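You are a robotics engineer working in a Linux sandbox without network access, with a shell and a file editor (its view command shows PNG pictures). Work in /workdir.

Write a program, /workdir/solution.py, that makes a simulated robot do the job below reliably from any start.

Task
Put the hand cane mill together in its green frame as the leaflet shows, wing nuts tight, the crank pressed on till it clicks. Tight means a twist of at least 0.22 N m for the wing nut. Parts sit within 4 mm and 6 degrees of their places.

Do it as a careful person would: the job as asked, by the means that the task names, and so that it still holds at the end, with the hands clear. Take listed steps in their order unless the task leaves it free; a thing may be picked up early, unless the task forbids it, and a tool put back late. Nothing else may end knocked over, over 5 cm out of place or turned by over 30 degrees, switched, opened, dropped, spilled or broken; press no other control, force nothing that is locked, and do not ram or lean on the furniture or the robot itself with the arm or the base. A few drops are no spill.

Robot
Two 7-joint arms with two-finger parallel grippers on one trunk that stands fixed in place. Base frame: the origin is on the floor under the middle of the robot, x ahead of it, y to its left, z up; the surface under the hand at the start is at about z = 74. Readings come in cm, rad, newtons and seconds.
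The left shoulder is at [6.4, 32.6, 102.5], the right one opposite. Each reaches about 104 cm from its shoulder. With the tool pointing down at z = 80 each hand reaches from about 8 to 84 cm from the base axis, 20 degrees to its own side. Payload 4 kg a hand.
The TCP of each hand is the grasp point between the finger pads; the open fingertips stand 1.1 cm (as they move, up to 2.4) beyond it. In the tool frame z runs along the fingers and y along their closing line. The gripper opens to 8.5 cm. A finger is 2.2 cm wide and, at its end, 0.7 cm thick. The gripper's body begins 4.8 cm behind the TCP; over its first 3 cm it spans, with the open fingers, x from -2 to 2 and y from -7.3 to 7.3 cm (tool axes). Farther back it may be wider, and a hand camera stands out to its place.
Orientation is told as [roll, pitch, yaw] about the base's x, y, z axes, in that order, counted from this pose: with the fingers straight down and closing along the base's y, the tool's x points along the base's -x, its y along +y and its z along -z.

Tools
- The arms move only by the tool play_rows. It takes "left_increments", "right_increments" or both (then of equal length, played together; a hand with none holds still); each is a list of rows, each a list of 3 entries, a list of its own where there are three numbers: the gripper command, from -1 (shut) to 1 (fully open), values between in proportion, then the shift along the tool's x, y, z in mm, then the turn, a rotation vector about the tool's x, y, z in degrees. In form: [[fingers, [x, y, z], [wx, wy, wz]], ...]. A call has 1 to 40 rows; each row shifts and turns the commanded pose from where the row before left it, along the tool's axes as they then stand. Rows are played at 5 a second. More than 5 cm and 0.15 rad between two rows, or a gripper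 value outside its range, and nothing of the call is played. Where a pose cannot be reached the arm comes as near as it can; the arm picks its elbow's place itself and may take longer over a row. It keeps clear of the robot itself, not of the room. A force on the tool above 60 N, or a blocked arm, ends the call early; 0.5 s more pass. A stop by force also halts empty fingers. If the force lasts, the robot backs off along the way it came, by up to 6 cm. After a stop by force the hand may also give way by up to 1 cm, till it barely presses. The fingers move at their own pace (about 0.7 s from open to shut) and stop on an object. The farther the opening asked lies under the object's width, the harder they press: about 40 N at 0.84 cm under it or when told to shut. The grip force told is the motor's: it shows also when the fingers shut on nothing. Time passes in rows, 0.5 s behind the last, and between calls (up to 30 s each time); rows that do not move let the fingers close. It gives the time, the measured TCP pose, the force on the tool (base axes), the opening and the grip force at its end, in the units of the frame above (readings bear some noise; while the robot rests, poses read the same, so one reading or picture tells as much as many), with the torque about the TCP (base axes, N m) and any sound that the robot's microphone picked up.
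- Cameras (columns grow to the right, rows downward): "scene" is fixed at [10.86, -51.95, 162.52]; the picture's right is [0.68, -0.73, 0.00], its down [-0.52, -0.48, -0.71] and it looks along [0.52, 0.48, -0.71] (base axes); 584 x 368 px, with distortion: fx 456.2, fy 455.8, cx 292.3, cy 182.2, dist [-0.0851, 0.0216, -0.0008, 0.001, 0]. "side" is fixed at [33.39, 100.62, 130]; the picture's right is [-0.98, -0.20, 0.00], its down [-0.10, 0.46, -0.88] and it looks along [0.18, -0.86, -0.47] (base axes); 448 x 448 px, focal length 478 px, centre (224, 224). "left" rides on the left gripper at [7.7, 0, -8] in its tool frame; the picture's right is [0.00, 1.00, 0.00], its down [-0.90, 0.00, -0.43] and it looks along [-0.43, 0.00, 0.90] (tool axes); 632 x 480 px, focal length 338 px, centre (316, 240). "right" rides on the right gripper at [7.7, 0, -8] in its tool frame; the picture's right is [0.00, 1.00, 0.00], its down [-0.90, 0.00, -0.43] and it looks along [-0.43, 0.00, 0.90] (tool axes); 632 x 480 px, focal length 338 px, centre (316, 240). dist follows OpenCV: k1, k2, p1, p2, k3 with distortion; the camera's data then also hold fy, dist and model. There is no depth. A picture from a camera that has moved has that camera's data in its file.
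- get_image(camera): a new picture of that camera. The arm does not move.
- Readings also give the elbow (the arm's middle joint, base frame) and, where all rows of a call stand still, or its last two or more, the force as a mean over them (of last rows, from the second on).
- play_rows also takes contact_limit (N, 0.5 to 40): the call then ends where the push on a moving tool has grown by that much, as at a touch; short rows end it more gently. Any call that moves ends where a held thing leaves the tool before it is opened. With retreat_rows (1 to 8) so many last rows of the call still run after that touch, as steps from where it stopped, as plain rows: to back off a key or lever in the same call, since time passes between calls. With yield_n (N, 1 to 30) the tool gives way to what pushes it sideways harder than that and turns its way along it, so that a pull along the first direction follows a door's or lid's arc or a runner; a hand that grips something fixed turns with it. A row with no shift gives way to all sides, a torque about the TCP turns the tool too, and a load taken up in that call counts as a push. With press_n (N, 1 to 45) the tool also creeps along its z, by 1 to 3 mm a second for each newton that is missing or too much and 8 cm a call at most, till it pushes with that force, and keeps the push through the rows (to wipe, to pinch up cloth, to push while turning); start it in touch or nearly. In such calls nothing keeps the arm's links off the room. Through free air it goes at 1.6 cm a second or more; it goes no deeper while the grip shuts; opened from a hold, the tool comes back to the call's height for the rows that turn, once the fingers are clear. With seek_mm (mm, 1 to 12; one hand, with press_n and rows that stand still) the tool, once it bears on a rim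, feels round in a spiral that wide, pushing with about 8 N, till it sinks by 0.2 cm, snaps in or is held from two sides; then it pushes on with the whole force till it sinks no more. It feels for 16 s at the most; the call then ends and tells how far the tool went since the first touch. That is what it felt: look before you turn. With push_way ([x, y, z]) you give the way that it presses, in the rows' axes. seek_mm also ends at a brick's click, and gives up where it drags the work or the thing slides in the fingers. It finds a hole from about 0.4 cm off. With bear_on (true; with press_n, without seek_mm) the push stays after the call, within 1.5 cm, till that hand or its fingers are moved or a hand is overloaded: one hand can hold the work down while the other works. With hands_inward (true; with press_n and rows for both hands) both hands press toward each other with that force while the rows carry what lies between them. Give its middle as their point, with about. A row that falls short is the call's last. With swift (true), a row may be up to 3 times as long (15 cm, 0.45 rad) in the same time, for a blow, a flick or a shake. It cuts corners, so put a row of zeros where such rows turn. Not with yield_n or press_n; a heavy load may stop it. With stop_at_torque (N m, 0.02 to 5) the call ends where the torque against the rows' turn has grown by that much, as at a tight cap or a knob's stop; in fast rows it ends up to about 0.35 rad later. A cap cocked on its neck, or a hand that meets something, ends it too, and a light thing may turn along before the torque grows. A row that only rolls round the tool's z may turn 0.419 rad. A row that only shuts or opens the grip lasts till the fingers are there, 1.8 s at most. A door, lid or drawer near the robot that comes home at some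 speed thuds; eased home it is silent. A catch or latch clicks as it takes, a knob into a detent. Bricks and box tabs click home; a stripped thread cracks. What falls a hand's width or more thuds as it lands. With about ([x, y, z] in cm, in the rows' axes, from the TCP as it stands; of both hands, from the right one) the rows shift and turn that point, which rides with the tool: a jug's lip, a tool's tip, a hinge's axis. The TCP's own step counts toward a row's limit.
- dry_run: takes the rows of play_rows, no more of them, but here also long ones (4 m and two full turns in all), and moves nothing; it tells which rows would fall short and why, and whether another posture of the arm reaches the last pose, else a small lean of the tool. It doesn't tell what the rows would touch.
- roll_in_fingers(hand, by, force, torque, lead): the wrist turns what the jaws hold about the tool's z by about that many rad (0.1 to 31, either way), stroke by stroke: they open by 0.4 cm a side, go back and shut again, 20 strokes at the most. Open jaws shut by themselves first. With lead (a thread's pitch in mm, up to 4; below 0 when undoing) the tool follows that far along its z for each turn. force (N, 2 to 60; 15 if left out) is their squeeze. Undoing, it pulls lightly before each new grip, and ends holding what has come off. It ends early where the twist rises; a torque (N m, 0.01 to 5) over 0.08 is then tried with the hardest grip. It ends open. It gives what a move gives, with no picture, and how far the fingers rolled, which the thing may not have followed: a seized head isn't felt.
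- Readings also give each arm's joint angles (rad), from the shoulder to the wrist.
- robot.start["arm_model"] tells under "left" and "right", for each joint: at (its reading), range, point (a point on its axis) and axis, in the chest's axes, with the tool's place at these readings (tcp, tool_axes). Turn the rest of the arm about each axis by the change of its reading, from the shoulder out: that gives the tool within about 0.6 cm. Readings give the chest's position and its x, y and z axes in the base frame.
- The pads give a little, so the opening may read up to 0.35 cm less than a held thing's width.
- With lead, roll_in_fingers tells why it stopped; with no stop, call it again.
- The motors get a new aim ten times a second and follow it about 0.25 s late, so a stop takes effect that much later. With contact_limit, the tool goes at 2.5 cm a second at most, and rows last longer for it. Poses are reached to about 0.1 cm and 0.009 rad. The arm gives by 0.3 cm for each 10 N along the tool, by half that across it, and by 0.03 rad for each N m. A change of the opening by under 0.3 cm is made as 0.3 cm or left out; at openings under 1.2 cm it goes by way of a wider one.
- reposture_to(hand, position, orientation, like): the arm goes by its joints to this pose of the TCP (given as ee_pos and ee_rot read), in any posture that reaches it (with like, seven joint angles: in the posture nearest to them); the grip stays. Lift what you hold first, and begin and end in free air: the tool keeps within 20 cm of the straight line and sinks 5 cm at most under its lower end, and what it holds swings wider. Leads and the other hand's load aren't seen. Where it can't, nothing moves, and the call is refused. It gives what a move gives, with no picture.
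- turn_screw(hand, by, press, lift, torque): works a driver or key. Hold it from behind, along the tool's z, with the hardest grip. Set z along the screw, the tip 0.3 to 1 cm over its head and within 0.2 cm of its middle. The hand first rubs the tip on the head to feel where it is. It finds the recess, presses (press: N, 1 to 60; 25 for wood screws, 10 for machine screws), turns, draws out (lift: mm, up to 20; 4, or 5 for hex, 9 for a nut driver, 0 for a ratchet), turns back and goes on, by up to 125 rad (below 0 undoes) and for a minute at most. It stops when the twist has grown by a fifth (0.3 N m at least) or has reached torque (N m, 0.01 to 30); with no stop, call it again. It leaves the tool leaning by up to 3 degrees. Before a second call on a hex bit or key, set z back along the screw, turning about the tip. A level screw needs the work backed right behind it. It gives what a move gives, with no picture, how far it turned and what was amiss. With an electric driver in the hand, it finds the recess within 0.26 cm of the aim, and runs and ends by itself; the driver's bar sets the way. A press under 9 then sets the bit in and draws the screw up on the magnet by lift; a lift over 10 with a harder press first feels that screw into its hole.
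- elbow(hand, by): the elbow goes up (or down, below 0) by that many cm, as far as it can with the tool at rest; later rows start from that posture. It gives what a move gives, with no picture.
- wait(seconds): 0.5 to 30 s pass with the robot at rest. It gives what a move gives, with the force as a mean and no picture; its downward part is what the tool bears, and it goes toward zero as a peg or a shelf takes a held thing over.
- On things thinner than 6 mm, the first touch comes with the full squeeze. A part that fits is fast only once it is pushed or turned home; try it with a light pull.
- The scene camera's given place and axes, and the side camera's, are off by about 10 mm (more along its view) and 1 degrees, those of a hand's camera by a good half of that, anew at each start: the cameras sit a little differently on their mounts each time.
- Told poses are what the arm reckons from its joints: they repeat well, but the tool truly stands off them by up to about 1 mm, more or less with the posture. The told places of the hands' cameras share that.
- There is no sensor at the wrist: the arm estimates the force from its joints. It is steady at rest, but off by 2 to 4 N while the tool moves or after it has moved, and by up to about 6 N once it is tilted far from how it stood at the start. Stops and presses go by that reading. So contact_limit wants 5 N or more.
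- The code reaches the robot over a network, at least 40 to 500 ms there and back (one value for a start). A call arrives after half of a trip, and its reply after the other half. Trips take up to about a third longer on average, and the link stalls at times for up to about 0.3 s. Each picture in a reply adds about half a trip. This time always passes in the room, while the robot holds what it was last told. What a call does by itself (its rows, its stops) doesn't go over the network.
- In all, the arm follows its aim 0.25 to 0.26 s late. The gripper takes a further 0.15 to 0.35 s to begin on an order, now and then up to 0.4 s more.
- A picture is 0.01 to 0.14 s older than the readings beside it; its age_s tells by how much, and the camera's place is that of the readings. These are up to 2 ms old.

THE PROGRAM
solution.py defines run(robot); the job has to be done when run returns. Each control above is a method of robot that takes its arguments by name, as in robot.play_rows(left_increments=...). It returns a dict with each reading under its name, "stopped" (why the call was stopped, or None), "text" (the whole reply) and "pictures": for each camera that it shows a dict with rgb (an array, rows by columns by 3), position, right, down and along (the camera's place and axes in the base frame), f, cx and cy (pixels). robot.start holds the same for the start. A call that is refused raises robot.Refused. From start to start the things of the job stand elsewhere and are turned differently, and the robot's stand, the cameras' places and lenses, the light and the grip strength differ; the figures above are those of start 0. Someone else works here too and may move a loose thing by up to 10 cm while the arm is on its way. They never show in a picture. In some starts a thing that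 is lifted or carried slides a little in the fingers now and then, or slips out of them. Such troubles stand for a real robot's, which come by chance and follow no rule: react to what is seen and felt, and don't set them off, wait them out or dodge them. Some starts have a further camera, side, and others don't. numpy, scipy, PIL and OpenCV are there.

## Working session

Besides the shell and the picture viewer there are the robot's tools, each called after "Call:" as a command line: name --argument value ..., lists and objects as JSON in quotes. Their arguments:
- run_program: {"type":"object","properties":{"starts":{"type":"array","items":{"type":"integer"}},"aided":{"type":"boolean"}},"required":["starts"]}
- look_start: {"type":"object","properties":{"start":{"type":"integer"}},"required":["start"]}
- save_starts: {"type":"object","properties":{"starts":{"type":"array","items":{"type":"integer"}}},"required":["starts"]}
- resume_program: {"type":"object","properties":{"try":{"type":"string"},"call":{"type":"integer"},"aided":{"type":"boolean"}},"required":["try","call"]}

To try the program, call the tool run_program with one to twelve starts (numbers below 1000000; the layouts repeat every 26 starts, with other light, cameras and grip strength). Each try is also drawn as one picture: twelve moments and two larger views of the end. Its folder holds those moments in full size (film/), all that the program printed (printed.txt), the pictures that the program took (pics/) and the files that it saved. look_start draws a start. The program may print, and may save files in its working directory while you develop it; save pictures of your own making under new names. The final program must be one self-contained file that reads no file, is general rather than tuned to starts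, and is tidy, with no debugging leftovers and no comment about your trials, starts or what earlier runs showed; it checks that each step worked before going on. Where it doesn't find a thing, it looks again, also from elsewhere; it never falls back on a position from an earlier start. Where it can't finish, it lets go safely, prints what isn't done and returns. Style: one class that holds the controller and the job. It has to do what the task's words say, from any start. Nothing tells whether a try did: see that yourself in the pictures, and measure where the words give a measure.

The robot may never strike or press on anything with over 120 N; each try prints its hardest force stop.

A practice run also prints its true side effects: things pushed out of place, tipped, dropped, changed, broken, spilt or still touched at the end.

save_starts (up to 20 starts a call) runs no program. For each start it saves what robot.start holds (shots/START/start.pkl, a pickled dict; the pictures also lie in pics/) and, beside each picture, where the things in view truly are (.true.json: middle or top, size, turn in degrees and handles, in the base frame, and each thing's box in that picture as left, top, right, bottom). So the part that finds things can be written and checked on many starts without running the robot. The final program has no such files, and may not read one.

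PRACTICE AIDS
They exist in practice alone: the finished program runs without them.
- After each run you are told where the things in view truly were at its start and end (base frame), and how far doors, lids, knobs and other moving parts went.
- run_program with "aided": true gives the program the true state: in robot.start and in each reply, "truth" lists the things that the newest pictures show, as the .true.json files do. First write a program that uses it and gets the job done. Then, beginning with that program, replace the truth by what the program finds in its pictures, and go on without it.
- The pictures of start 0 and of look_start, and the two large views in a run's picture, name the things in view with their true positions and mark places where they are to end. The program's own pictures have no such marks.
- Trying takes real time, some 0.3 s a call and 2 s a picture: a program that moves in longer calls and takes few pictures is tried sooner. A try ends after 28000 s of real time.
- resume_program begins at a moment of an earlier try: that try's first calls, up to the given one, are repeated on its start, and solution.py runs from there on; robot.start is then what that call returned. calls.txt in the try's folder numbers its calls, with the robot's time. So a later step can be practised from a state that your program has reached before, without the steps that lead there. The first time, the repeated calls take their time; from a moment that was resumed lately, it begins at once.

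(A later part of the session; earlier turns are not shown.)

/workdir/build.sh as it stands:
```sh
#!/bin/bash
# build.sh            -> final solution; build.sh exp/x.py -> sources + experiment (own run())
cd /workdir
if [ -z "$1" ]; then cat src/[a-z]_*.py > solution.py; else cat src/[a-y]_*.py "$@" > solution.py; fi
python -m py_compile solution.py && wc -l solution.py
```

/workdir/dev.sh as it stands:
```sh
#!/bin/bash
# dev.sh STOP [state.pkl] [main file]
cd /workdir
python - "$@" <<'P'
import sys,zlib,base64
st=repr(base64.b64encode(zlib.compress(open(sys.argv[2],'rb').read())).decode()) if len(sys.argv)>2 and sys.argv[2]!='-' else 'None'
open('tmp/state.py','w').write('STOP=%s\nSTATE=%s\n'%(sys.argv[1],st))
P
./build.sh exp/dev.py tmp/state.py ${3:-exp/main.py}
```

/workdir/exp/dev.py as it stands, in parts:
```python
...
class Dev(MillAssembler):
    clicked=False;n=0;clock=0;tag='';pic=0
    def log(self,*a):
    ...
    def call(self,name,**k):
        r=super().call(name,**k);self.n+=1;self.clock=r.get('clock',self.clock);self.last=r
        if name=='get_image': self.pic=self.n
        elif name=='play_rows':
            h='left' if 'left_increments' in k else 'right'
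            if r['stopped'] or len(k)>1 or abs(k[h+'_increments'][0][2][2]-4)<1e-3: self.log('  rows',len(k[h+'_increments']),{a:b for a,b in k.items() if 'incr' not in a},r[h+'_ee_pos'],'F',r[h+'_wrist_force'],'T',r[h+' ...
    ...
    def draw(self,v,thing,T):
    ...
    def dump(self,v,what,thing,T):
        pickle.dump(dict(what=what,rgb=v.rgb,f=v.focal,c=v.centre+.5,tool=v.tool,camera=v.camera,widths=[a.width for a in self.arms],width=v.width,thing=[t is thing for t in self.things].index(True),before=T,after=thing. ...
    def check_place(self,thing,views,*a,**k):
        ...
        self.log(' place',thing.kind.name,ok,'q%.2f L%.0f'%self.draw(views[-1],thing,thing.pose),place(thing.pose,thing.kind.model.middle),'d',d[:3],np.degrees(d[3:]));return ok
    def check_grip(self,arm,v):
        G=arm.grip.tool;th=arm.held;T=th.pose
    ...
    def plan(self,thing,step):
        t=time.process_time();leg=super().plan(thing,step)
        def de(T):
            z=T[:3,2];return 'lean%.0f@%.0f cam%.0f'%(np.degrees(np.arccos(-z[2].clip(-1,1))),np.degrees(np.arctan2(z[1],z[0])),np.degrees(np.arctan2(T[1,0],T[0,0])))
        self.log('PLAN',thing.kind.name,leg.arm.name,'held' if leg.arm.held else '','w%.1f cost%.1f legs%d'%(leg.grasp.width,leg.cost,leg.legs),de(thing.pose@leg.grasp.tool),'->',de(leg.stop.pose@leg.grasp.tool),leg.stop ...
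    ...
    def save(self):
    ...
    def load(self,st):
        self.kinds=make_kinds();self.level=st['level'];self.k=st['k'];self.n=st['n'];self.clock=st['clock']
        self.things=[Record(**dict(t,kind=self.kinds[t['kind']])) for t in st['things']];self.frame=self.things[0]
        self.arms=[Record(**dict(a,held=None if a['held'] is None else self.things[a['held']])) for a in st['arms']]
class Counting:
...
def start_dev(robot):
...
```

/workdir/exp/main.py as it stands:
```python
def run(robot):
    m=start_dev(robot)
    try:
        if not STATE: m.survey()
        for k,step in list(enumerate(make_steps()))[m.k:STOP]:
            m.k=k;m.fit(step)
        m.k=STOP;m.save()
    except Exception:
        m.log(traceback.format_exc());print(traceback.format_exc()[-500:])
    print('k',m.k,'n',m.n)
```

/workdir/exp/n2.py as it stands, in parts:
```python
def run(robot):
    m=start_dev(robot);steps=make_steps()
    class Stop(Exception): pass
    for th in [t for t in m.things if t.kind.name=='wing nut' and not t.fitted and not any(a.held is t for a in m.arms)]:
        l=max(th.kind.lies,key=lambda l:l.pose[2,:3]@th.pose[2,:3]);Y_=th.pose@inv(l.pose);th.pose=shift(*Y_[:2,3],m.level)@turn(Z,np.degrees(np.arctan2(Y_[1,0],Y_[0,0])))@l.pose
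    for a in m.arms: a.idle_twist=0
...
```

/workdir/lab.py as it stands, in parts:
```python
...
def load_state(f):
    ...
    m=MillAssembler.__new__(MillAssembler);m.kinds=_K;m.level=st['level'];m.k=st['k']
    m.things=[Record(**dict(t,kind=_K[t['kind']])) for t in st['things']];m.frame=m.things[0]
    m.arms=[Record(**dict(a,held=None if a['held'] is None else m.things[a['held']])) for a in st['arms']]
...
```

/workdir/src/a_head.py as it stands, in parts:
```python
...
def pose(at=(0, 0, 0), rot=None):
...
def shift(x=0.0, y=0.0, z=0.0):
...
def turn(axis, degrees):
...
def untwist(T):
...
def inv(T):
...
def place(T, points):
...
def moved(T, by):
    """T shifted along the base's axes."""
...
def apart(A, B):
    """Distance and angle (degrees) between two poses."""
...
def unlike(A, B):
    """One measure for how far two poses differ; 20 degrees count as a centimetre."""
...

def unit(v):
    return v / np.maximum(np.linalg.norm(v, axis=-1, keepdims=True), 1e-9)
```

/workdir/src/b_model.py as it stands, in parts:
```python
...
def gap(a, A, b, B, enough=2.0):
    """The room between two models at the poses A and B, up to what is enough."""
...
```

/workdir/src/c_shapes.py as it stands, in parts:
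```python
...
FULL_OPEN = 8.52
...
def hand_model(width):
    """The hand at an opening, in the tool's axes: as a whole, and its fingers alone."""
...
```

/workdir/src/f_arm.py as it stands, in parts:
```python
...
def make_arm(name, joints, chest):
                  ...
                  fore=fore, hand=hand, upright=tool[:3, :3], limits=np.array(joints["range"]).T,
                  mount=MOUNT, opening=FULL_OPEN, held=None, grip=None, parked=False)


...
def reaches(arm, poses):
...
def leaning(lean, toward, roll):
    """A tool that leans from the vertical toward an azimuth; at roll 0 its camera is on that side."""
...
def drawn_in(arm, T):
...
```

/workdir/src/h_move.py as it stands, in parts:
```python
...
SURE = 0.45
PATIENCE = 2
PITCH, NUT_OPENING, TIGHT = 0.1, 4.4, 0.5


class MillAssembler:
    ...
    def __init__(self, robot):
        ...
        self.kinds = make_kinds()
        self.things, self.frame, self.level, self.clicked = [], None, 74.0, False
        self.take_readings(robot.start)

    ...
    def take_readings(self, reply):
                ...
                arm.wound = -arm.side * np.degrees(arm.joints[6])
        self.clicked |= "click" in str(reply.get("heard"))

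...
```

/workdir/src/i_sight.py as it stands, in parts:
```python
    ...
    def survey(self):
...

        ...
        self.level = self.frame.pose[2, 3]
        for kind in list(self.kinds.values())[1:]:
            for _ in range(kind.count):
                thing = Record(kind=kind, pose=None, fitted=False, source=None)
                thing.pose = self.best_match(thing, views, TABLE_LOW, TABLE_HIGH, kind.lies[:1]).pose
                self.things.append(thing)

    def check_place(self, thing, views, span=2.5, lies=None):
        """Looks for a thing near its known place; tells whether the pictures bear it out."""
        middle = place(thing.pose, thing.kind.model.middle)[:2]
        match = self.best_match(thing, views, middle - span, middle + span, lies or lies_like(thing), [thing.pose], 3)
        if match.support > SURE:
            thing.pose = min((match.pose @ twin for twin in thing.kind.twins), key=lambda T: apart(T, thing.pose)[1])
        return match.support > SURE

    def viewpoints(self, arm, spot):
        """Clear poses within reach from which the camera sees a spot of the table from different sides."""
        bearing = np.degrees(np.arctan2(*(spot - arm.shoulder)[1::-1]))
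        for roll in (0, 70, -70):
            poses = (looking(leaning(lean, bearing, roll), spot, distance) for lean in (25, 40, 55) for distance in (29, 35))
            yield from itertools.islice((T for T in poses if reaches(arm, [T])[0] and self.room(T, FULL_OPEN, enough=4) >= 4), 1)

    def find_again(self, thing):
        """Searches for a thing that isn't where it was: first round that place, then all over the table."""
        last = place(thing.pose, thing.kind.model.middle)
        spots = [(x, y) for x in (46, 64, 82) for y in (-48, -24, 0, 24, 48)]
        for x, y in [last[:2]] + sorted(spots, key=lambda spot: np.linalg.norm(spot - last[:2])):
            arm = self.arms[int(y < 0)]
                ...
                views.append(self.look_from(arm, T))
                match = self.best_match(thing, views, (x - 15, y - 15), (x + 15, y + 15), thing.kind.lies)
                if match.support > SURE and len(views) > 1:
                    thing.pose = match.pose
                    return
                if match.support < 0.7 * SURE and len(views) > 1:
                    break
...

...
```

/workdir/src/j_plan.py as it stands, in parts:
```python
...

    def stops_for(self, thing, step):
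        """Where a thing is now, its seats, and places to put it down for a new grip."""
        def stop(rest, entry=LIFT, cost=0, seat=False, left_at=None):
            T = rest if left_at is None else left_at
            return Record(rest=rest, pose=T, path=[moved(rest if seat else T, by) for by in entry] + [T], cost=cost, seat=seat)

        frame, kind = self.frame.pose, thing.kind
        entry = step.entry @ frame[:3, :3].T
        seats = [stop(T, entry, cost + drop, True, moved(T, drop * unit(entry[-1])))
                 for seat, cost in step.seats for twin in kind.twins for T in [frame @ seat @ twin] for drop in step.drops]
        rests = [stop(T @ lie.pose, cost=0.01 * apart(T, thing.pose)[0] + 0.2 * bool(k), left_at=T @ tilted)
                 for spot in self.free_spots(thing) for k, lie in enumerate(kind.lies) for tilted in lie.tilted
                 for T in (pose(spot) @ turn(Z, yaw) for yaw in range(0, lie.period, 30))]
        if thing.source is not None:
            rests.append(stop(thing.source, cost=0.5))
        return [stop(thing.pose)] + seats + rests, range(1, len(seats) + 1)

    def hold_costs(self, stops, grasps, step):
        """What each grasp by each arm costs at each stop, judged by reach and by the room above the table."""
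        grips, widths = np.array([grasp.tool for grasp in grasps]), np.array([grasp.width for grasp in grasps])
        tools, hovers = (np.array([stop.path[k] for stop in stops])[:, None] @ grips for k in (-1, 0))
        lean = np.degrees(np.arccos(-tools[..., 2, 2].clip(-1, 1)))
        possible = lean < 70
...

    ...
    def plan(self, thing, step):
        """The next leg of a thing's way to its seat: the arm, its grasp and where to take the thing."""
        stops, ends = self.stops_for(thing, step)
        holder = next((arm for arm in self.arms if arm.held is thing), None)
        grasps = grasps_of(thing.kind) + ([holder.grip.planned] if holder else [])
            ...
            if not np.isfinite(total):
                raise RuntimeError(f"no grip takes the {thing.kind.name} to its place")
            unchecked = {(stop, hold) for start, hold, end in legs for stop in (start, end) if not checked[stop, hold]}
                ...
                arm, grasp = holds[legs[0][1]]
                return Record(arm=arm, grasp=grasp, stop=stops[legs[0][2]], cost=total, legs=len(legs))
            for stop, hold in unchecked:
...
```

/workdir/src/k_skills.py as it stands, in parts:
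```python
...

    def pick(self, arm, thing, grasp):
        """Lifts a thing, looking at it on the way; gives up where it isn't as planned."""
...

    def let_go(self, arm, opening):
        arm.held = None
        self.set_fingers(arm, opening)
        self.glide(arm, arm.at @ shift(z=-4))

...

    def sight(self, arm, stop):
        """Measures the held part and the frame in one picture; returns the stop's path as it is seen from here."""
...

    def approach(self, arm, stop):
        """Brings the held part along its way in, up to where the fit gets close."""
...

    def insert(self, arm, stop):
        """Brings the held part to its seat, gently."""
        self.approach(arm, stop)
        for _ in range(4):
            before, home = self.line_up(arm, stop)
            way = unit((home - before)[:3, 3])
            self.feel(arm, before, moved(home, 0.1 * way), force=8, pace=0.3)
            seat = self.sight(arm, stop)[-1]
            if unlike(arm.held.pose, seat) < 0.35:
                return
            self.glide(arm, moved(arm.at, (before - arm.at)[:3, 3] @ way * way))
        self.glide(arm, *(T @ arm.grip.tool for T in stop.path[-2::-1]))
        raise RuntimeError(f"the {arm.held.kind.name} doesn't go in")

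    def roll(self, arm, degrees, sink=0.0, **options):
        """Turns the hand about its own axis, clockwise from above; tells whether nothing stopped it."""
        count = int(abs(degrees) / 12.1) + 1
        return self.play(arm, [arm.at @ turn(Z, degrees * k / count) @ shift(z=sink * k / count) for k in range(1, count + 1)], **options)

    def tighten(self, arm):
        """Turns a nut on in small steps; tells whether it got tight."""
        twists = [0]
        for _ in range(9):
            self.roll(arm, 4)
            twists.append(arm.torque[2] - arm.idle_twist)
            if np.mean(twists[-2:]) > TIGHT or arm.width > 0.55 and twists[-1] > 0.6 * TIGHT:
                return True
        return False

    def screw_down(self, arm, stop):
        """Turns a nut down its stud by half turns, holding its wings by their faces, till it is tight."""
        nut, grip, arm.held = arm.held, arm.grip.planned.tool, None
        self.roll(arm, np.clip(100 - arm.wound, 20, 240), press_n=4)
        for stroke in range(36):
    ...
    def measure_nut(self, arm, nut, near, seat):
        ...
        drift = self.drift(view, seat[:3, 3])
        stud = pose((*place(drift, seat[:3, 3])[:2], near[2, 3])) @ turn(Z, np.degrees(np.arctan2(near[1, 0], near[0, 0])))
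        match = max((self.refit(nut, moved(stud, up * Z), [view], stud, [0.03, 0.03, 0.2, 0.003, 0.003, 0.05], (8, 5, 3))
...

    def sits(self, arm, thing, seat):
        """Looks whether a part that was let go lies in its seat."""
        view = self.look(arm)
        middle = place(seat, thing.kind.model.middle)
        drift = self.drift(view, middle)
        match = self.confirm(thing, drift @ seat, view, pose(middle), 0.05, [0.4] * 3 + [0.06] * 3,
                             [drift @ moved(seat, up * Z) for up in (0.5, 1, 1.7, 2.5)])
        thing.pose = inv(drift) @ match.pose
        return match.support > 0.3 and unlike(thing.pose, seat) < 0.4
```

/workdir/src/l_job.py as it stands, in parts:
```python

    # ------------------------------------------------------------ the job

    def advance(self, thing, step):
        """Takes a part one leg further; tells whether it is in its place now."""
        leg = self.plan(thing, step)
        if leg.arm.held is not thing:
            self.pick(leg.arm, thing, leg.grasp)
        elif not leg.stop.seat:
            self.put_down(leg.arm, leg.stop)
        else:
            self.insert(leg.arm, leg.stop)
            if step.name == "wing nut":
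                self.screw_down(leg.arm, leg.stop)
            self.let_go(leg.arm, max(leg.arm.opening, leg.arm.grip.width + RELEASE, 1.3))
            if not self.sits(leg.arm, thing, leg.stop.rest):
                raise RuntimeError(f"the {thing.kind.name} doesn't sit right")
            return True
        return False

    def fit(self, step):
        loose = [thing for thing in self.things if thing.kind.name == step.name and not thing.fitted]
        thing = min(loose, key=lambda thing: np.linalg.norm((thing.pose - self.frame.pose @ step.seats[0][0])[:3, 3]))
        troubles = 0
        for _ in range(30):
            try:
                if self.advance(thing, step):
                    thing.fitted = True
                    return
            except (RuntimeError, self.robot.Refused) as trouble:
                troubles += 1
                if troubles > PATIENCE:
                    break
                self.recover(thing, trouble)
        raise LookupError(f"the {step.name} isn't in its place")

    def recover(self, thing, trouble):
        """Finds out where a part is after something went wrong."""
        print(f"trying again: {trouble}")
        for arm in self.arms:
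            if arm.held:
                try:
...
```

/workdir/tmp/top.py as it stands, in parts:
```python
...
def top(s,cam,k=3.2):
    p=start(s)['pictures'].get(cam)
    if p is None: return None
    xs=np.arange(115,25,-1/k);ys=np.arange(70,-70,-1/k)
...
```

View /workdir/runs/025_start0/film.png

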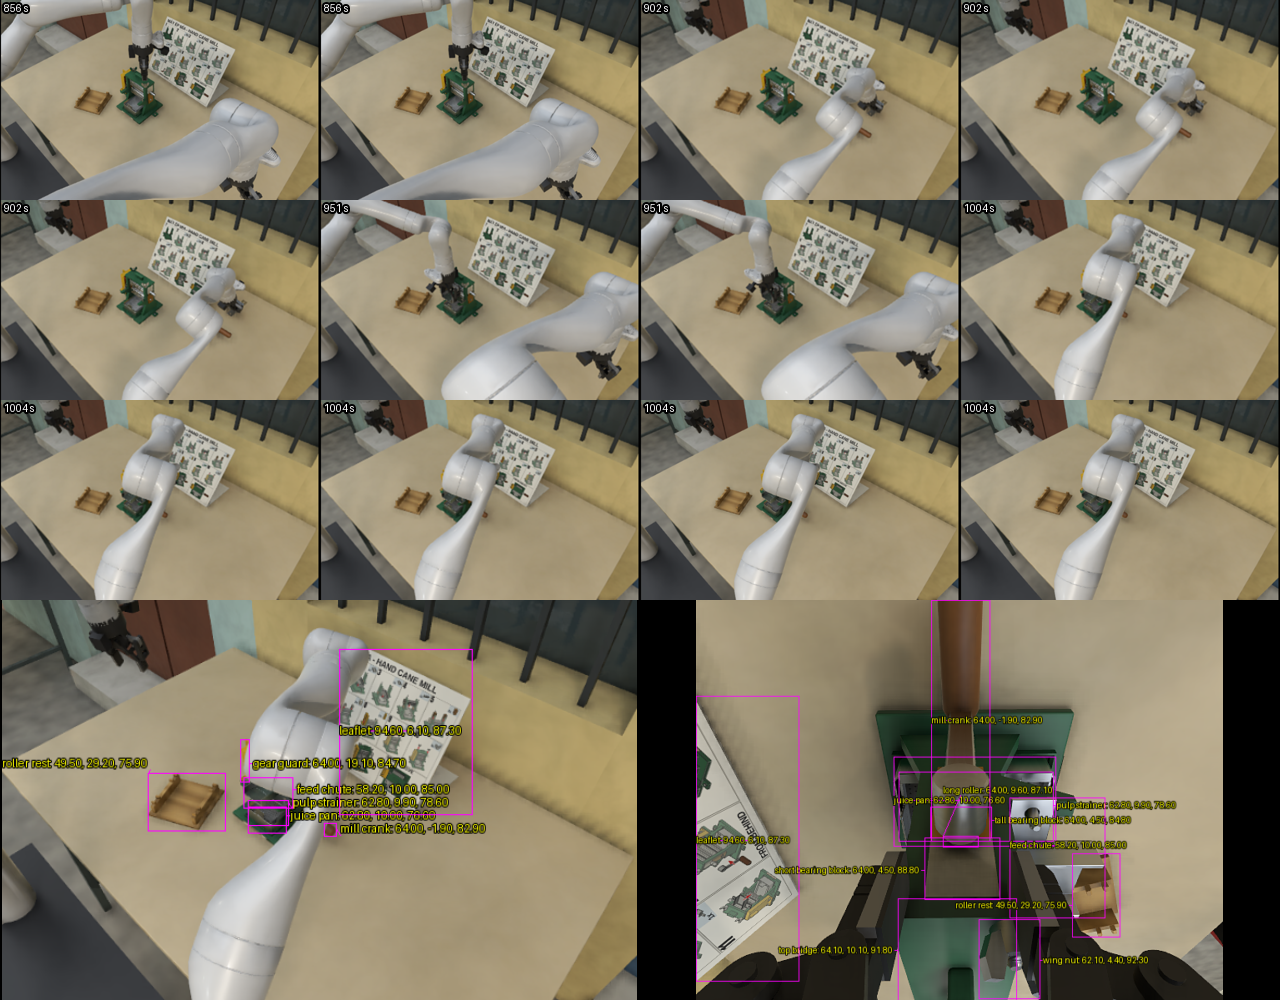

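```bash
cd /workdir
python - <<'E'
s=open('src/h_move.py').read()
s=s.replace("PATIENCE = 2\n","PATIENCE = 8\n")
s=s.replace("self.level, self.clicked = [], None, 74.0, False","self.level, self.clicked = [], None, 74.0, False")
s=s.replace("""        self.clicked |= "click" in str(reply.get("heard"))""","""        self.clicked |= any(sound in str(reply.get("heard")) for sound in ("click", "snap"))""")
open('src/h_move.py','w').write(s)

s=open('src/j_plan.py').read()
old=s[s.index("    def stops_for("):s.index("    def hold_costs(")]
new='''    def stops_for(self, thing, step):
        """Where a thing is now, its seats, and places to put it down for a new grip."""
        def stop(rest, entry=LIFT, cost=0, seat=False, left_at=None):
            T = rest if left_at is None else left_at
            return Record(rest=rest, pose=T, path=[moved(rest if seat else T, by) for by in entry] + [T], cost=cost, seat=seat)

        frame, kind = self.frame.pose, thing.kind
        entry = step.entry @ frame[:3, :3].T
        way = unit(entry[-1])
        seats = [stop(T, entry, cost + drop, True, moved(T, drop * way))
                 for seat, cost in step.seats for twin in kind.twins for T in [frame @ seat @ twin] for drop in step.drops]
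        rests = [stop(T @ lie.pose, cost=0.01 * apart(T, thing.pose)[0] + 0.2 * bool(k), left_at=T @ tilted)
                 for spot in self.free_spots(thing) for k, lie in enumerate(kind.lies) for tilted in lie.tilted
                 for T in (pose(spot) @ turn(Z, yaw) for yaw in range(0, lie.period, 30))]
        if thing.source is not None:
            rests.append(stop(thing.source, cost=0.5))
        here, off = stop(thing.pose), (thing.pose - seats[0].rest)[:3, 3]
        if np.linalg.norm(np.cross(off, way)) < 1 and -0.5 < off @ way < entry[-1] @ way:
            here = stop(thing.pose, entry - (off @ way) * way, seat=True)
        return [here] + seats + rests, range(1, len(seats) + 1)

'''
s=s.replace(old,new)
s=s.replace('''        """The next leg of a thing's way to its seat: the arm, its grasp and where to take the thing."""''','''        """The next leg of a thing's way to its seat, if there is one: the arm, its grasp and both ends."""''')
s=s.replace('''                raise RuntimeError(f"no grip takes the {thing.kind.name} to its place")''','''                return None''')
s=s.replace("Record(arm=arm, grasp=grasp, stop=stops[legs[0][2]]","Record(arm=arm, grasp=grasp, start=stops[0], stop=stops[legs[0][2]]")
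s+='''
    def plan_nudge(self, thing):
        """An arm and a stroke of its fingers that draw a thing toward the robot and into the open, if there is one."""
        model, hand = thing.kind.model, hand_model(NUDGE_OPENING)
        middle = place(thing.pose, model.middle)
        others = [other for other in self.things if other is not thing]

        def freedom(by):
            return min(gap(model, moved(thing.pose, by), other.kind.model, other.pose, 4) for other in others)

        def awkwardness(arm, by):
            x, y, _ = middle + by
            return (max(np.linalg.norm((middle + by - arm.shoulder)[:2]) - 62, 0) + 2 * max(40 - x, abs(y) - 50, 0)
                    - 3 * freedom(by) + 0.1 * np.linalg.norm(by))

        shifts = [length * place(turn(Z, heading), X) for heading in range(0, 360, 20) for length in (5, 10, 15)]
        shifts = [by for by in shifts if all(freedom(share * by) > min(freedom(0 * by), 0.6) - 0.1 for share in np.arange(1, 9) / 8)]
        for arm, by in sorted(itertools.product(self.arms, shifts), key=lambda option: awkwardness(*option)):
            bearing = azimuth(middle - arm.shoulder)
            for lean, flip in itertools.product((0, 15, 25, 35, 45), (180, 0)):
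                T = pose(middle, leaning(lean, bearing, bearing - azimuth(by) + flip)[:3, :3])
                T = moved(T, (self.level + 0.2 - place(T, hand.whole.corners)[:, 2].min()) * Z)
                while min(gap(hand.whole, moved(T, up * Z), model, thing.pose, 1) for up in (0, 1.5, 3, 6)) < 0.5:
                    T = moved(T, -0.3 * unit(by))
                stroke = [moved(T, 6 * Z), T, moved(T, by + 0.5 * unit(by))]
                way = through(stroke, 1.5)
                if reaches(arm, stroke).all() and all(self.room(T, NUDGE_OPENING, apart_from=thing) > 0.15 for T in way):
                    return Record(arm=arm, stroke=stroke, by=by)
        return None
'''
open('src/j_plan.py','w').write(s)

s=open('src/a_head.py').read()
s=s.replace('''def unit(v):''','''def azimuth(v):
    return np.degrees(np.arctan2(v[1], v[0]))


def unit(v):''')
open('src/a_head.py','w').write(s)
s=open('src/h_move.py').read()
s=s.replace("PITCH, NUT_OPENING, TIGHT = 0.1, 4.4, 0.5\n","PITCH, NUT_OPENING, TIGHT = 0.1, 4.4, 0.5\nNUDGE_OPENING = 1.3\n")
open('src/h_move.py','w').write(s)

s=open('src/k_skills.py').read()
old=s[s.index("    def pick("):s.index("    def let_go(")]
new='''    def take(self, thing, leg):
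        """Grips a thing, looking at it on the way; tells whether it lay as planned."""
        arm, grasp, planned = leg.arm, leg.grasp, thing.pose
        opening = grasp.width + (RELEASE if leg.start.seat else SLACK)
        for back in (9, 4):
            T = thing.pose @ grasp.tool @ shift(z=-back)
            if back == 9:
                self.travel(arm, drawn_in(arm, T))
            elif not self.feel(arm, T):
                raise RuntimeError(f"something is in the way to the {thing.kind.name}")
            arm.opening = max(opening, 1.3)
            thing.seen = self.check_place(thing, self.look(arm))
            if not thing.seen or unlike(planned, thing.pose) > 1.2:
                return False
        T = thing.pose @ grasp.tool
        if not self.feel(arm, T @ shift(z=-3.5), T @ shift(z=-0.6)) or (
                not self.feel(arm, T, pace=0.2) and apart(arm.at, T)[0] > 0.3):
            self.glide(arm, T @ shift(z=-4))
            raise RuntimeError(f"the fingers struck the {thing.kind.name}")
        if place(T, hand_model(grasp.width).fingers.corners)[:, 2].min() < self.level + 0.35:
            self.feel(arm, moved(T, -0.7 * Z), force=5, pace=0.12)
            T = moved(T, ((arm.at - T)[2, 3] + 0.12) * Z)
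            self.glide(arm, T)
        self.set_fingers(arm, 0)
        if not max(grasp.width - 0.5, EMPTY) < arm.width < grasp.width + 0.3:
            self.let_go(arm, opening)
            raise RuntimeError(f"the fingers missed the {thing.kind.name}")
        thing.source, arm.held = None if leg.start.seat else thing.pose, thing
        arm.grip = Record(tool=inv(thing.pose) @ T, width=grasp.width, planned=grasp, doubt=0.06)
        return True

    def lift(self, arm, stop):
        """Takes the held thing up from where it lay."""
        if not self.feel(arm, *(moved(arm.at, (T - stop.pose)[:3, 3]) for T in stop.path[-2::-1]), force=25):
            self.let_go(arm, arm.grip.width + RELEASE)
            raise RuntimeError("the part doesn't come up")
        self.check_grip(arm, self.look(arm))

    def nudge(self, thing):
        """Draws a thing that no grip can take to a better place, with the sides of the fingers."""
        found = self.plan_nudge(thing)
        if not found:
            raise RuntimeError(f"no grip takes the {thing.kind.name} to its place")
        arm = found.arm
        self.travel(arm, found.stroke[0])
        self.set_fingers(arm, NUDGE_OPENING)
        if self.feel(arm, found.stroke[1]):
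            self.feel(arm, found.stroke[2], force=12)
            thing.pose = moved(thing.pose, (arm.at - found.stroke[1])[:3, 3])
        self.glide(arm, moved(arm.at, -0.5 * unit(found.by)), moved(arm.at, 6 * Z - unit(found.by)))
        thing.seen = False

'''
s=s.replace(old,new)
s=s.replace('''        arm.held = None
        self.set_fingers(arm, opening)
''','''        arm.held = None
        self.set_fingers(arm, max(opening, 1.3))
''')
s=s.replace('''    def sight(self, arm, stop):''','''    def set_aside(self, arm):
        """Puts down what the hand holds without knowing how it holds it."""
        thing = arm.held
        spot = min(self.free_spots(thing), key=lambda spot: np.linalg.norm(spot - (52, -28 * arm.side, self.level)))
        T = pose(spot + (2 * thing.kind.model.radius + 4) * Z, leaning(0, azimuth(arm.at[:3, 0]), 0)[:3, :3])
        self.travel(arm, T)
        self.feel(arm, pose(spot + 2 * Z, T[:3, :3]), force=6)
        self.let_go(arm, FULL_OPEN)
        thing.seen = False

    def sight(self, arm, stop):''')
old=s[s.index("    def approach("):s.index("    def roll(")]
new='''    def insert(self, arm, stop):
        """Brings the held part to its seat, gently."""
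        name = arm.held.kind.name
        self.travel(arm, stop.path[0] @ arm.grip.tool)
        path = self.sight(arm, stop)
        if self.crowding(arm.held, stop, arm, arm.grip.planned) == np.inf:
            raise RuntimeError(f"the {name} has slid in the fingers")
        arm.way_out = [path[0] @ arm.grip.tool]
        for T in path[1:-1]:
            if not self.feel(arm, T @ arm.grip.tool, force=8):
                raise RuntimeError(f"the {name} touched something on its way in")
            arm.way_out.insert(0, arm.at)
        for _ in range(4):
            before, home = self.line_up(arm, stop)
            way = unit((home - before)[:3, 3])
            self.feel(arm, before, moved(home, 0.1 * way), force=8, pace=0.3)
            seat = self.sight(arm, stop)[-1]
            if unlike(arm.held.pose, seat) < 0.35:
                return
            self.glide(arm, moved(arm.at, (before - arm.at)[:3, 3] @ way * way))
        raise RuntimeError(f"the {name} doesn't go in")

    def press_on(self, arm, stop):
        """Presses the crank onto its spigot till it clicks."""
        way = unit((stop.path[-1] - stop.path[-2])[:3, 3])
        for force in (30, 36, 44):
            if not self.clicked:
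                self.play(arm, [arm.at] * 10, press_n=force, push_way=(way @ arm.at[:3, :3]).tolist())
        self.play(arm, [arm.at] * 10, press_n=2, push_way=(way @ arm.at[:3, :3]).tolist())
        if not self.clicked and self.feel(arm, moved(arm.at, -0.8 * way), force=6, pace=0.08):
            raise RuntimeError("the crank doesn't click")

'''
s=s.replace(old,new)
s=s.replace("turn(Z, np.degrees(np.arctan2(near[1, 0], near[0, 0])))","turn(Z, azimuth(near[:3, 0]))")
old=s[s.index("    def sits("):]
new='''    def sits(self, arm, thing, seat):
        """Looks whether a part that was let go lies in its seat; the crank may have swung about its spigot."""
        swings = thing.kind.name == "crank"
        if swings:
            self.call("wait", seconds=4)
        view = self.look(arm)
        middle = place(seat, thing.kind.model.middle)
        drift = self.drift(view, middle)
        if swings:
            seat = inv(drift) @ max((self.refit(thing, drift @ seat @ turn(Y, angle), [view], drift @ seat,
                                                (0.01, 0.01, 0.01, 0.001, 0.2, 0.001), (14, 7, 4))
                                     for angle in range(0, 360, 15)), key=lambda match: match.matched * match.support).pose
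        match = self.confirm(thing, drift @ seat, view, pose(middle), 0.05, [0.4] * 3 + [0.06] * 3,
                             [drift @ moved(seat, up * Z) for up in (0.5, 1, 1.7, 2.5)])
        thing.pose, thing.seen = inv(drift) @ match.pose, match.support > 0.3
        return thing.seen and unlike(thing.pose, seat) < 0.4
'''
s=s.replace(old,new)
open('src/k_skills.py','w').write(s)

open('src/l_job.py','w').write('''
    # ------------------------------------------------------------ the job

    def advance(self, thing, step):
        """Takes a part one leg further; tells whether it is in its place now."""
        if not thing.seen:
            self.find_again(thing)
        leg = self.plan(thing, step)
        if not leg:
            if self.holder():
                self.set_aside(self.holder())
            else:
                self.find_again(thing)
                if not self.plan(thing, step):
                    self.nudge(thing)
            return False
        arm = leg.arm
        if arm.held is not thing:
            if not self.take(thing, leg):
                return False
            if not (leg.start.seat and step.name == "wing nut"):
                self.lift(arm, leg.start)
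                return False
        elif leg.stop.seat:
            self.insert(arm, leg.stop)
        else:
            self.put_down(arm, leg.stop)
            return False
        if step.name == "wing nut":
            self.screw_down(arm, leg.stop)
        if step.name == "crank":
            self.press_on(arm, leg.stop)
        arm.way_out = []
        self.let_go(arm, max(arm.opening, arm.grip.width + RELEASE))
        if not self.sits(arm, thing, leg.stop.rest):
            raise RuntimeError(f"the {thing.kind.name} doesn't sit right")
        return True

    def holder(self):
        return next((arm for arm in self.arms if arm.held), None)

    def recover(self, thing):
        """Gets the hands out of the frame after something went wrong, and finds out whether one still holds the part."""
        self.call("wait", seconds=1)
        for arm in self.arms:
            way_out, arm.way_out = arm.way_out, []
            if arm.held and arm.width < EMPTY:
                arm.held, thing.seen = None, False
            if way_out:
                self.feel(arm, *way_out, force=20)
        if self.holder():
            try:
                self.check_grip(self.holder(), self.look(self.holder()))
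            except RuntimeError:
                self.set_aside(self.holder())

    def fit(self, step):
        """Does one step of the leaflet."""
        loose = [thing for thing in self.things if thing.kind.name == step.name and not thing.fitted]
        thing = min(loose, key=lambda thing: np.linalg.norm((thing.pose - self.frame.pose @ step.seats[0][0])[:3, 3]))
        troubles, upset = 0, False
        for _ in range(40):
            try:
                if upset:
                    upset = False
                    self.recover(thing)
                if self.advance(thing, step):
                    thing.fitted = True
                    return
            except (RuntimeError, self.robot.Refused) as trouble:
                self.report(trouble)
                troubles, upset = troubles + 1, True
                if troubles > PATIENCE:
                    break
        raise LookupError(f"the {step.name} isn't in its place")

    def report(self, trouble):
        print(f"trouble: {trouble}")

    def stand_clear(self):
        """Puts down whatever is still held and takes both hands away."""
        for arm in sorted(self.arms, key=lambda arm: arm.parked):
            try:
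                if arm.held:
                    self.recover(arm.held)
                if arm.held:
                    self.set_aside(arm)
                self.park(arm)
            except (RuntimeError, self.robot.Refused) as trouble:
                self.report(trouble)

    def work(self):
        steps = make_steps()
        try:
            self.survey()
            while steps:
                self.fit(steps[0])
                steps.pop(0)
            print("the mill is put together")
        except (LookupError, RuntimeError, self.robot.Refused) as trouble:
            print(f"{trouble}; not fitted: {', '.join(step.name for step in steps)}")
        self.stand_clear()
''')
open('src/z_run.py','w').write('''

def run(robot):
    MillAssembler(robot).work()
''')

s=open('src/i_sight.py').read()
old=s[s.index("        for kind in list(self.kinds.values())[1:]:"):s.index("    def viewpoints(")]
new='''        for kind in list(self.kinds.values())[1:]:
            for _ in range(kind.count):
                thing = Record(kind=kind, pose=pose(((100, 0, 0))), fitted=False, source=None)
                match = self.best_match(thing, views, TABLE_LOW, TABLE_HIGH, kind.lies[:2 if kind.name == "wing nut" else 1])
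                thing.pose, thing.seen = match.pose, match.support > SURE
                self.things.append(thing)
        for thing in self.things:
            if thing.kind.pinches and not thing.seen:
                try:
                    self.find_again(thing)
                except LookupError as trouble:
                    self.report(trouble)

    def check_place(self, thing, view):
        """Looks for a thing near its known place; tells whether the picture bears it out."""
        middle = place(thing.pose, thing.kind.model.middle)[:2]
        match = self.best_match(thing, [view], middle - 2.5, middle + 2.5, lies_like(thing), [thing.pose], 3)
        if match.support > SURE:
            thing.pose = min((match.pose @ twin for twin in thing.kind.twins), key=lambda T: apart(T, thing.pose)[1])
        return match.support > SURE

'''
s=s.replace(old,new)
s=s.replace("bearing = np.degrees(np.arctan2(*(spot - arm.shoulder)[1::-1]))","bearing = azimuth(spot - arm.shoulder)")
s=s.replace("""                    thing.pose = match.pose
                    return
""","""                    thing.pose, thing.seen = match.pose, True
                    return
""")
s=s.replace("""        last = place(thing.pose, thing.kind.model.middle)
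        spots""","""        last = place(thing.pose, thing.kind.model.middle)
        thing.pose = moved(thing.pose, -last[2] * Z)
        spots""")
open('src/i_sight.py','w').write(s)
s=open('src/f_arm.py').read()
s=s.replace("grip=None, parked=False)","grip=None, parked=False, way_out=[])")
open('src/f_arm.py','w').write(s)
s=open('src/h_move.py').read()
s=s.replace("NUDGE_OPENING = 1.3\n","NUDGE_OPENING, EMPTY = 1.3, 0.08\n")
open('src/h_move.py','w').write(s)
s=open('src/j_plan.py').read()
s=s.replace("holder = next((arm for arm in self.arms if arm.held is thing), None)","holder = self.holder()")
open('src/j_plan.py','w').write(s)
E
grep -n "def room" -A10 src/h_move.py | head -30
```

```text
72:    def room(self, T, width, held=None, grip=None, apart_from=None, enough=1.5):
73-        """How far a hand at T, and what it holds, stay from the table and from the other things."""
74-        bodies = [(hand_model(round(width, 1)).whole, T)] + ([(held.kind.model, T @ inv(grip))] if held else [])
75-        others = [thing for thing in self.things if thing is not held and thing is not apart_from]
76-        for model, at in bodies:
77-            enough = min(enough, place(at, model.corners)[:, 2].min() - self.level)
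78-            for thing in others:
79-                enough = gap(model, at, thing.kind.model, thing.pose, enough) if enough > 0 else enough
80-        return enough
81-
82:    def room_for(self, arm, T):
83-        if arm.held:
84-            return self.room(T, arm.grip.width, arm.held, arm.grip.tool)
85-        return self.room(T, arm.opening)
86-
87-    def routes(self, arm, target):
88-        """Clear ways to the target within the arm's reach, the short ones first."""
89-        ends = [(T, self.room_for(arm, T)) for T in (arm.at, target)]
90-
91-        def clear(T):
92-            needed = min(1.4, *(0.7 * room - 0.05 + 0.12 * max(np.dot(apart(T, end), (1, 0.1)) - 3, 0) for end, room in ends))
```

```bash
cd /workdir && python - <<'E'
s=open('src/i_sight.py').read()
s=s.replace("""        thing.pose = moved(thing.pose, -last[2] * Z)
""","")
s=s.replace("pose=pose(((100, 0, 0))), fitted=False, source=None)","pose=shift(x=100), fitted=False, source=None, seats=[])")
s=s.replace("(x + 15, y + 15), thing.kind.lies)","(x + 15, y + 15), thing.kind.lies, thing.seats)")
open('src/i_sight.py','w').write(s)
s=open('src/l_job.py').read()
s=s.replace("""                arm.held, thing.seen = None, False
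""","""                arm.held, thing.seen = None, False
                thing.pose = shift(*thing.pose[:2, 3], self.level) @ thing.kind.lies[0].pose
""")
s=s.replace("""            self.find_again(thing)
        leg = self.plan(thing, step)
        if not leg:""","""            self.find_again(thing)
            if step.name not in ("wing nut", "crank") and min(unlike(thing.pose, seat) for seat in thing.seats) < 0.4:
                return True
        leg = self.plan(thing, step)
        if not leg:""")
s=s.replace("""        troubles, upset = 0, False
""","""        thing.seats = [self.frame.pose @ seat @ twin for seat, _ in step.seats for twin in thing.kind.twins]
        troubles, upset = 0, False
""")
open('src/l_job.py','w').write(s)
s=open('exp/dev.py').read()
old=s[s.index("    def check_place("):s.index("    def check_grip(")]
s=s.replace(old,'''    def check_place(self,thing,v):
        T=thing.pose;ok=super().check_place(thing,v);d=untwist(inv(T)@thing.pose);self.dump(v,'place',thing,T)
        self.log(' place',thing.kind.name,ok,'q%.2f L%.0f'%self.draw(v,thing,thing.pose),place(thing.pose,thing.kind.model.middle),'d',d[:3],np.degrees(d[3:]));return ok
    def best_match(self,thing,views,*a,**k):
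        m=super().best_match(thing,views,*a,**k)
        if self.finding:
            self.dump(views[-1],'find',thing,m.pose);self.log(' find',thing.kind.name,len(views),'q%.2f'%m.support,place(m.pose,thing.kind.model.middle),m.pose[2,:3],self.true(thing))
            if m.support: self.draw(views[-1],thing,m.pose)
        elif not hasattr(thing,'seen'): self.log(' survey',thing.kind.name,'q%.2f'%m.support,place(m.pose,thing.kind.model.middle))
        return m
    def true(self,thing):
        w=thing.kind.name.split()
        return [(t['centre'],t['yaw'],t['tilt']) for t in self.truth if all(x in t['name'] for x in w)]
    def find_again(self,thing):
        self.finding=True;self.log('FIND',thing.kind.name)
        try: super().find_again(thing)
        finally: self.finding=False
    def plan_nudge(self,thing):
        t=time.process_time();f=super().plan_nudge(thing);self.log('NUDGE',f and (f.arm.name,f.by,f.stroke[1][:3,2:].T),'cpu%.1f'%(time.process_time()-t));return f
    def set_aside(self,arm):
        self.log('ASIDE');super().set_aside(arm)
''')
s=s.replace("clicked=False;n=0","finding=False;truth=();clicked=False;n=0")
s=s.replace("if name=='get_image': self.pic=self.n","""if name=='get_image':
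            self.pic=self.n;self.truth=r.get('truth') or ()
            if isinstance(self.truth,dict): self.truth=self.truth.get('things',())""")
s=s.replace("""        def de(T):
            z=T[:3,2]""","""        if not leg: self.log('PLAN none',thing.kind.name);return leg
        def de(T):
            z=T[:3,2]""")
old=s[s.index("    def recover("):s.index("    def advance(")]
s=s.replace(old,'''    def report(self,trouble):
        self.log('TROUBLE',trouble,[l.strip()[-40:] for l in traceback.format_exc().split('\\n') if 'File' in l][-4:]);print(self.n,trouble)
    def fit(self,step):
        self.k=[i for i,s in enumerate(make_steps()) if s.name==step.name and np.allclose(s.seats[0][0],step.seats[0][0])][0];super().fit(step)
''')
s=s.replace("self.things=[Record(**dict(t,kind=self.kinds[t['kind']])) for t in st['things']]","self.things=[Record(**dict(dict(seen=True,seats=[]),**dict(t,kind=self.kinds[t['kind']]))) for t in st['things']]")
s=s.replace("self.arms=[Record(**dict(a,held=","self.arms=[Record(**dict(dict(dict(way_out=[]),**a),held=")
s=s.replace("before=T,after=thing.pose,","before=T,after=thing.pose,truth=self.truth,level=self.level,")
s=s.replace("thing=[t is thing for t in self.things].index(True)","thing=([t is thing for t in self.things]+[True]).index(True)")
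open('exp/dev.py','w').write(s)
open('exp/main.py','w').write('''def run(robot):
    m=start_dev(robot)
    try:
        if not STATE: m.survey()
        else: m.call('wait',seconds=0.5)
        for step in make_steps()[m.k:STOP]: m.fit(step)
        m.k=STOP;m.save();print('DONE')
    except Exception as e:
        m.log(traceback.format_exc());print(repr(e)[:200])
    m.stand_clear()
    if robot.start.get('truth'): m.log(m.call('get_image',camera='scene').get('truth'))
    print('k',m.k,'n',m.n)
''')
E
sed -i "s/m.things=\[Record(\*\*dict(t,kind=_K\[t\['kind'\]\])) for t in st\['things'\]\]/m.things=[Record(**dict(dict(seen=True,seats=[]),**dict(t,kind=_K[t['kind']]))) for t in st['things']]/" lab.py
cat > tmp/p5.py <<'E'
from lab import *
m=load_state('runs/014_start0/s0277.pkl');steps=make_steps();rng=np.random.default_rng(0)
th=[t for t in m.things if t.kind.name=='wing nut'][0]
for i in range(14):
    th.pose=shift(rng.uniform(76,92),rng.uniform(-52,-10),m.level)@turn(Z,rng.uniform(0,360))@th.kind.lies[i%2].pose
    if min(gap(th.kind.model,th.pose,o.kind.model,o.pose) for o in m.things if o is not th)<.5: continue
    t=time.time();leg=m.plan(th,steps[10]);t1=time.time()
    f=None if leg else m.plan_nudge(th)
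    print(th.pose[:2,3],leg and de(th.pose@leg.grasp.tool),f and (f.arm.name,f.by,de(f.stroke[1]),f.stroke[1][:3,3]),'%.1f %.1f'%(t1-t,time.time()-t1))
E
python -c "exec(open('tmp/p5.py').read())"; python - <<'E'
import sys;sys.path.insert(0,'/workdir')
from tools_m import *
for s in range(26):
    print(s,[(t['name'].split()[-1],round(np.hypot(t['centre'][0]-6,abs(t['centre'][1])-33))) for t in truth(s) if np.hypot(t['centre'][0]-6,abs(t['centre'][1])-33)>(72 if 'nut' in t['name'] else 84) and t['name']!='leaflet'],end=' ')
E
```

```text
[ 85.939 -39.711] None ('right', array([-14.095,  -5.13 ,   0.   ]), 'lean25@-5 cam22', array([ 88.457, -39.886,  77.11 ])) 1.4 0.7
[ 76.781 -16.997] lean6@59 cam-121 None 0.8 0.0
[ 90.702 -50.716] None ('right', array([-14.095,   5.13 ,   0.   ]), 'lean35@-12 cam-22', array([ 91.934, -51.405,  76.964])) 0.8 0.2
[ 79.066 -16.704] None ('right', array([-15.,   0.,   0.]), 'lean15@13 cam-0', array([ 81.5  , -15.708,  76.946])) 0.5 0.3
[ 80.62  -33.272] None ('right', array([-11.491,  -9.642,   0.   ]), 'lean15@-1 cam41', array([ 82.871, -32.551,  77.035])) 0.5 0.3
[ 85.864 -34.895] None ('right', array([-11.491,  -9.642,   0.   ]), 'lean25@-2 cam43', array([ 87.914, -34.19 ,  77.175])) 0.4 0.3
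[ 86.271 -35.01 ] None ('right', array([-11.491,  -9.642,   0.   ]), 'lean25@-2 cam43', array([ 89.113, -33.956,  77.174])) 0.4 0.3
[ 86.623 -30.301] None ('right', array([-11.491,  -9.642,   0.   ]), 'lean25@2 cam43', array([ 89.189, -28.571,  77.164])) 0.5 0.4
[ 80.833 -28.428] None ('right', array([-1.736, -9.848,  0.   ]), 'lean25@4 cam81', array([ 82.333, -24.729,  77.115])) 1.0 0.5
0 [] 1 [] 2 [('chute', 84)] 3 [] 4 [('chute', 86)] 5 [] 6 [] 7 [('nut', 82)] 8 [('nut', 80)] 9 [] 10 [('nut', 76)] 11 [('strainer', 87)] 12 [] 13 [] 14 [('nut', 74)] 15 [] 16 [('guard', 87)] 17 [('chute', 91), ('nut', 75)] 18 [('nut', 79)] 19 [] 20 [] 21 [] 22 [] 23 [('strainer', 86), ('chute', 89), ('nut', 75)] 24 [('chute', 85)] 25 [('bridge', 85)] 
```

```bash
cd /workdir && python - <<'E'
s=open('src/j_plan.py').read()
s=s.replace("""            bearing = azimuth(middle - arm.shoulder)
            for lean, flip in itertools.product((0, 15, 25, 35, 45), (180, 0)):
                T = pose(middle, leaning(lean, bearing, bearing - azimuth(by) + flip)[:3, :3])
""","""            for lean, roll in itertools.product((0, 15, 25, 35, 45), (0, 180)):
                T = moved(leaning(lean, azimuth(-by), roll), middle)
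""")
open('src/j_plan.py','w').write(s)
E
python -c "exec(open('tmp/p5.py').read())" | head -5; ./dev.sh 14 -
```

```text
[ 85.939 -39.711] None ('right', array([-14.095,  -5.13 ,   0.   ]), 'lean25@20 cam20', array([ 88.739, -39.784,  76.906])) 1.4 0.4
[ 76.781 -16.997] lean6@59 cam-121 None 0.6 0.0
[ 90.702 -50.716] None ('right', array([-14.095,   5.13 ,   0.   ]), 'lean35@-20 cam-20', array([ 91.934, -51.405,  76.859])) 0.4 0.2
[ 79.066 -16.704] None ('right', array([-15.,   0.,   0.]), 'lean15@-0 cam0', array([ 81.5  , -15.708,  76.872])) 0.7 0.3
[ 80.62  -33.272] None ('right', array([-11.491,  -9.642,   0.   ]), 'lean15@40 cam40', array([ 82.871, -32.551,  76.872])) 0.4 0.3
1616 solution.py
```

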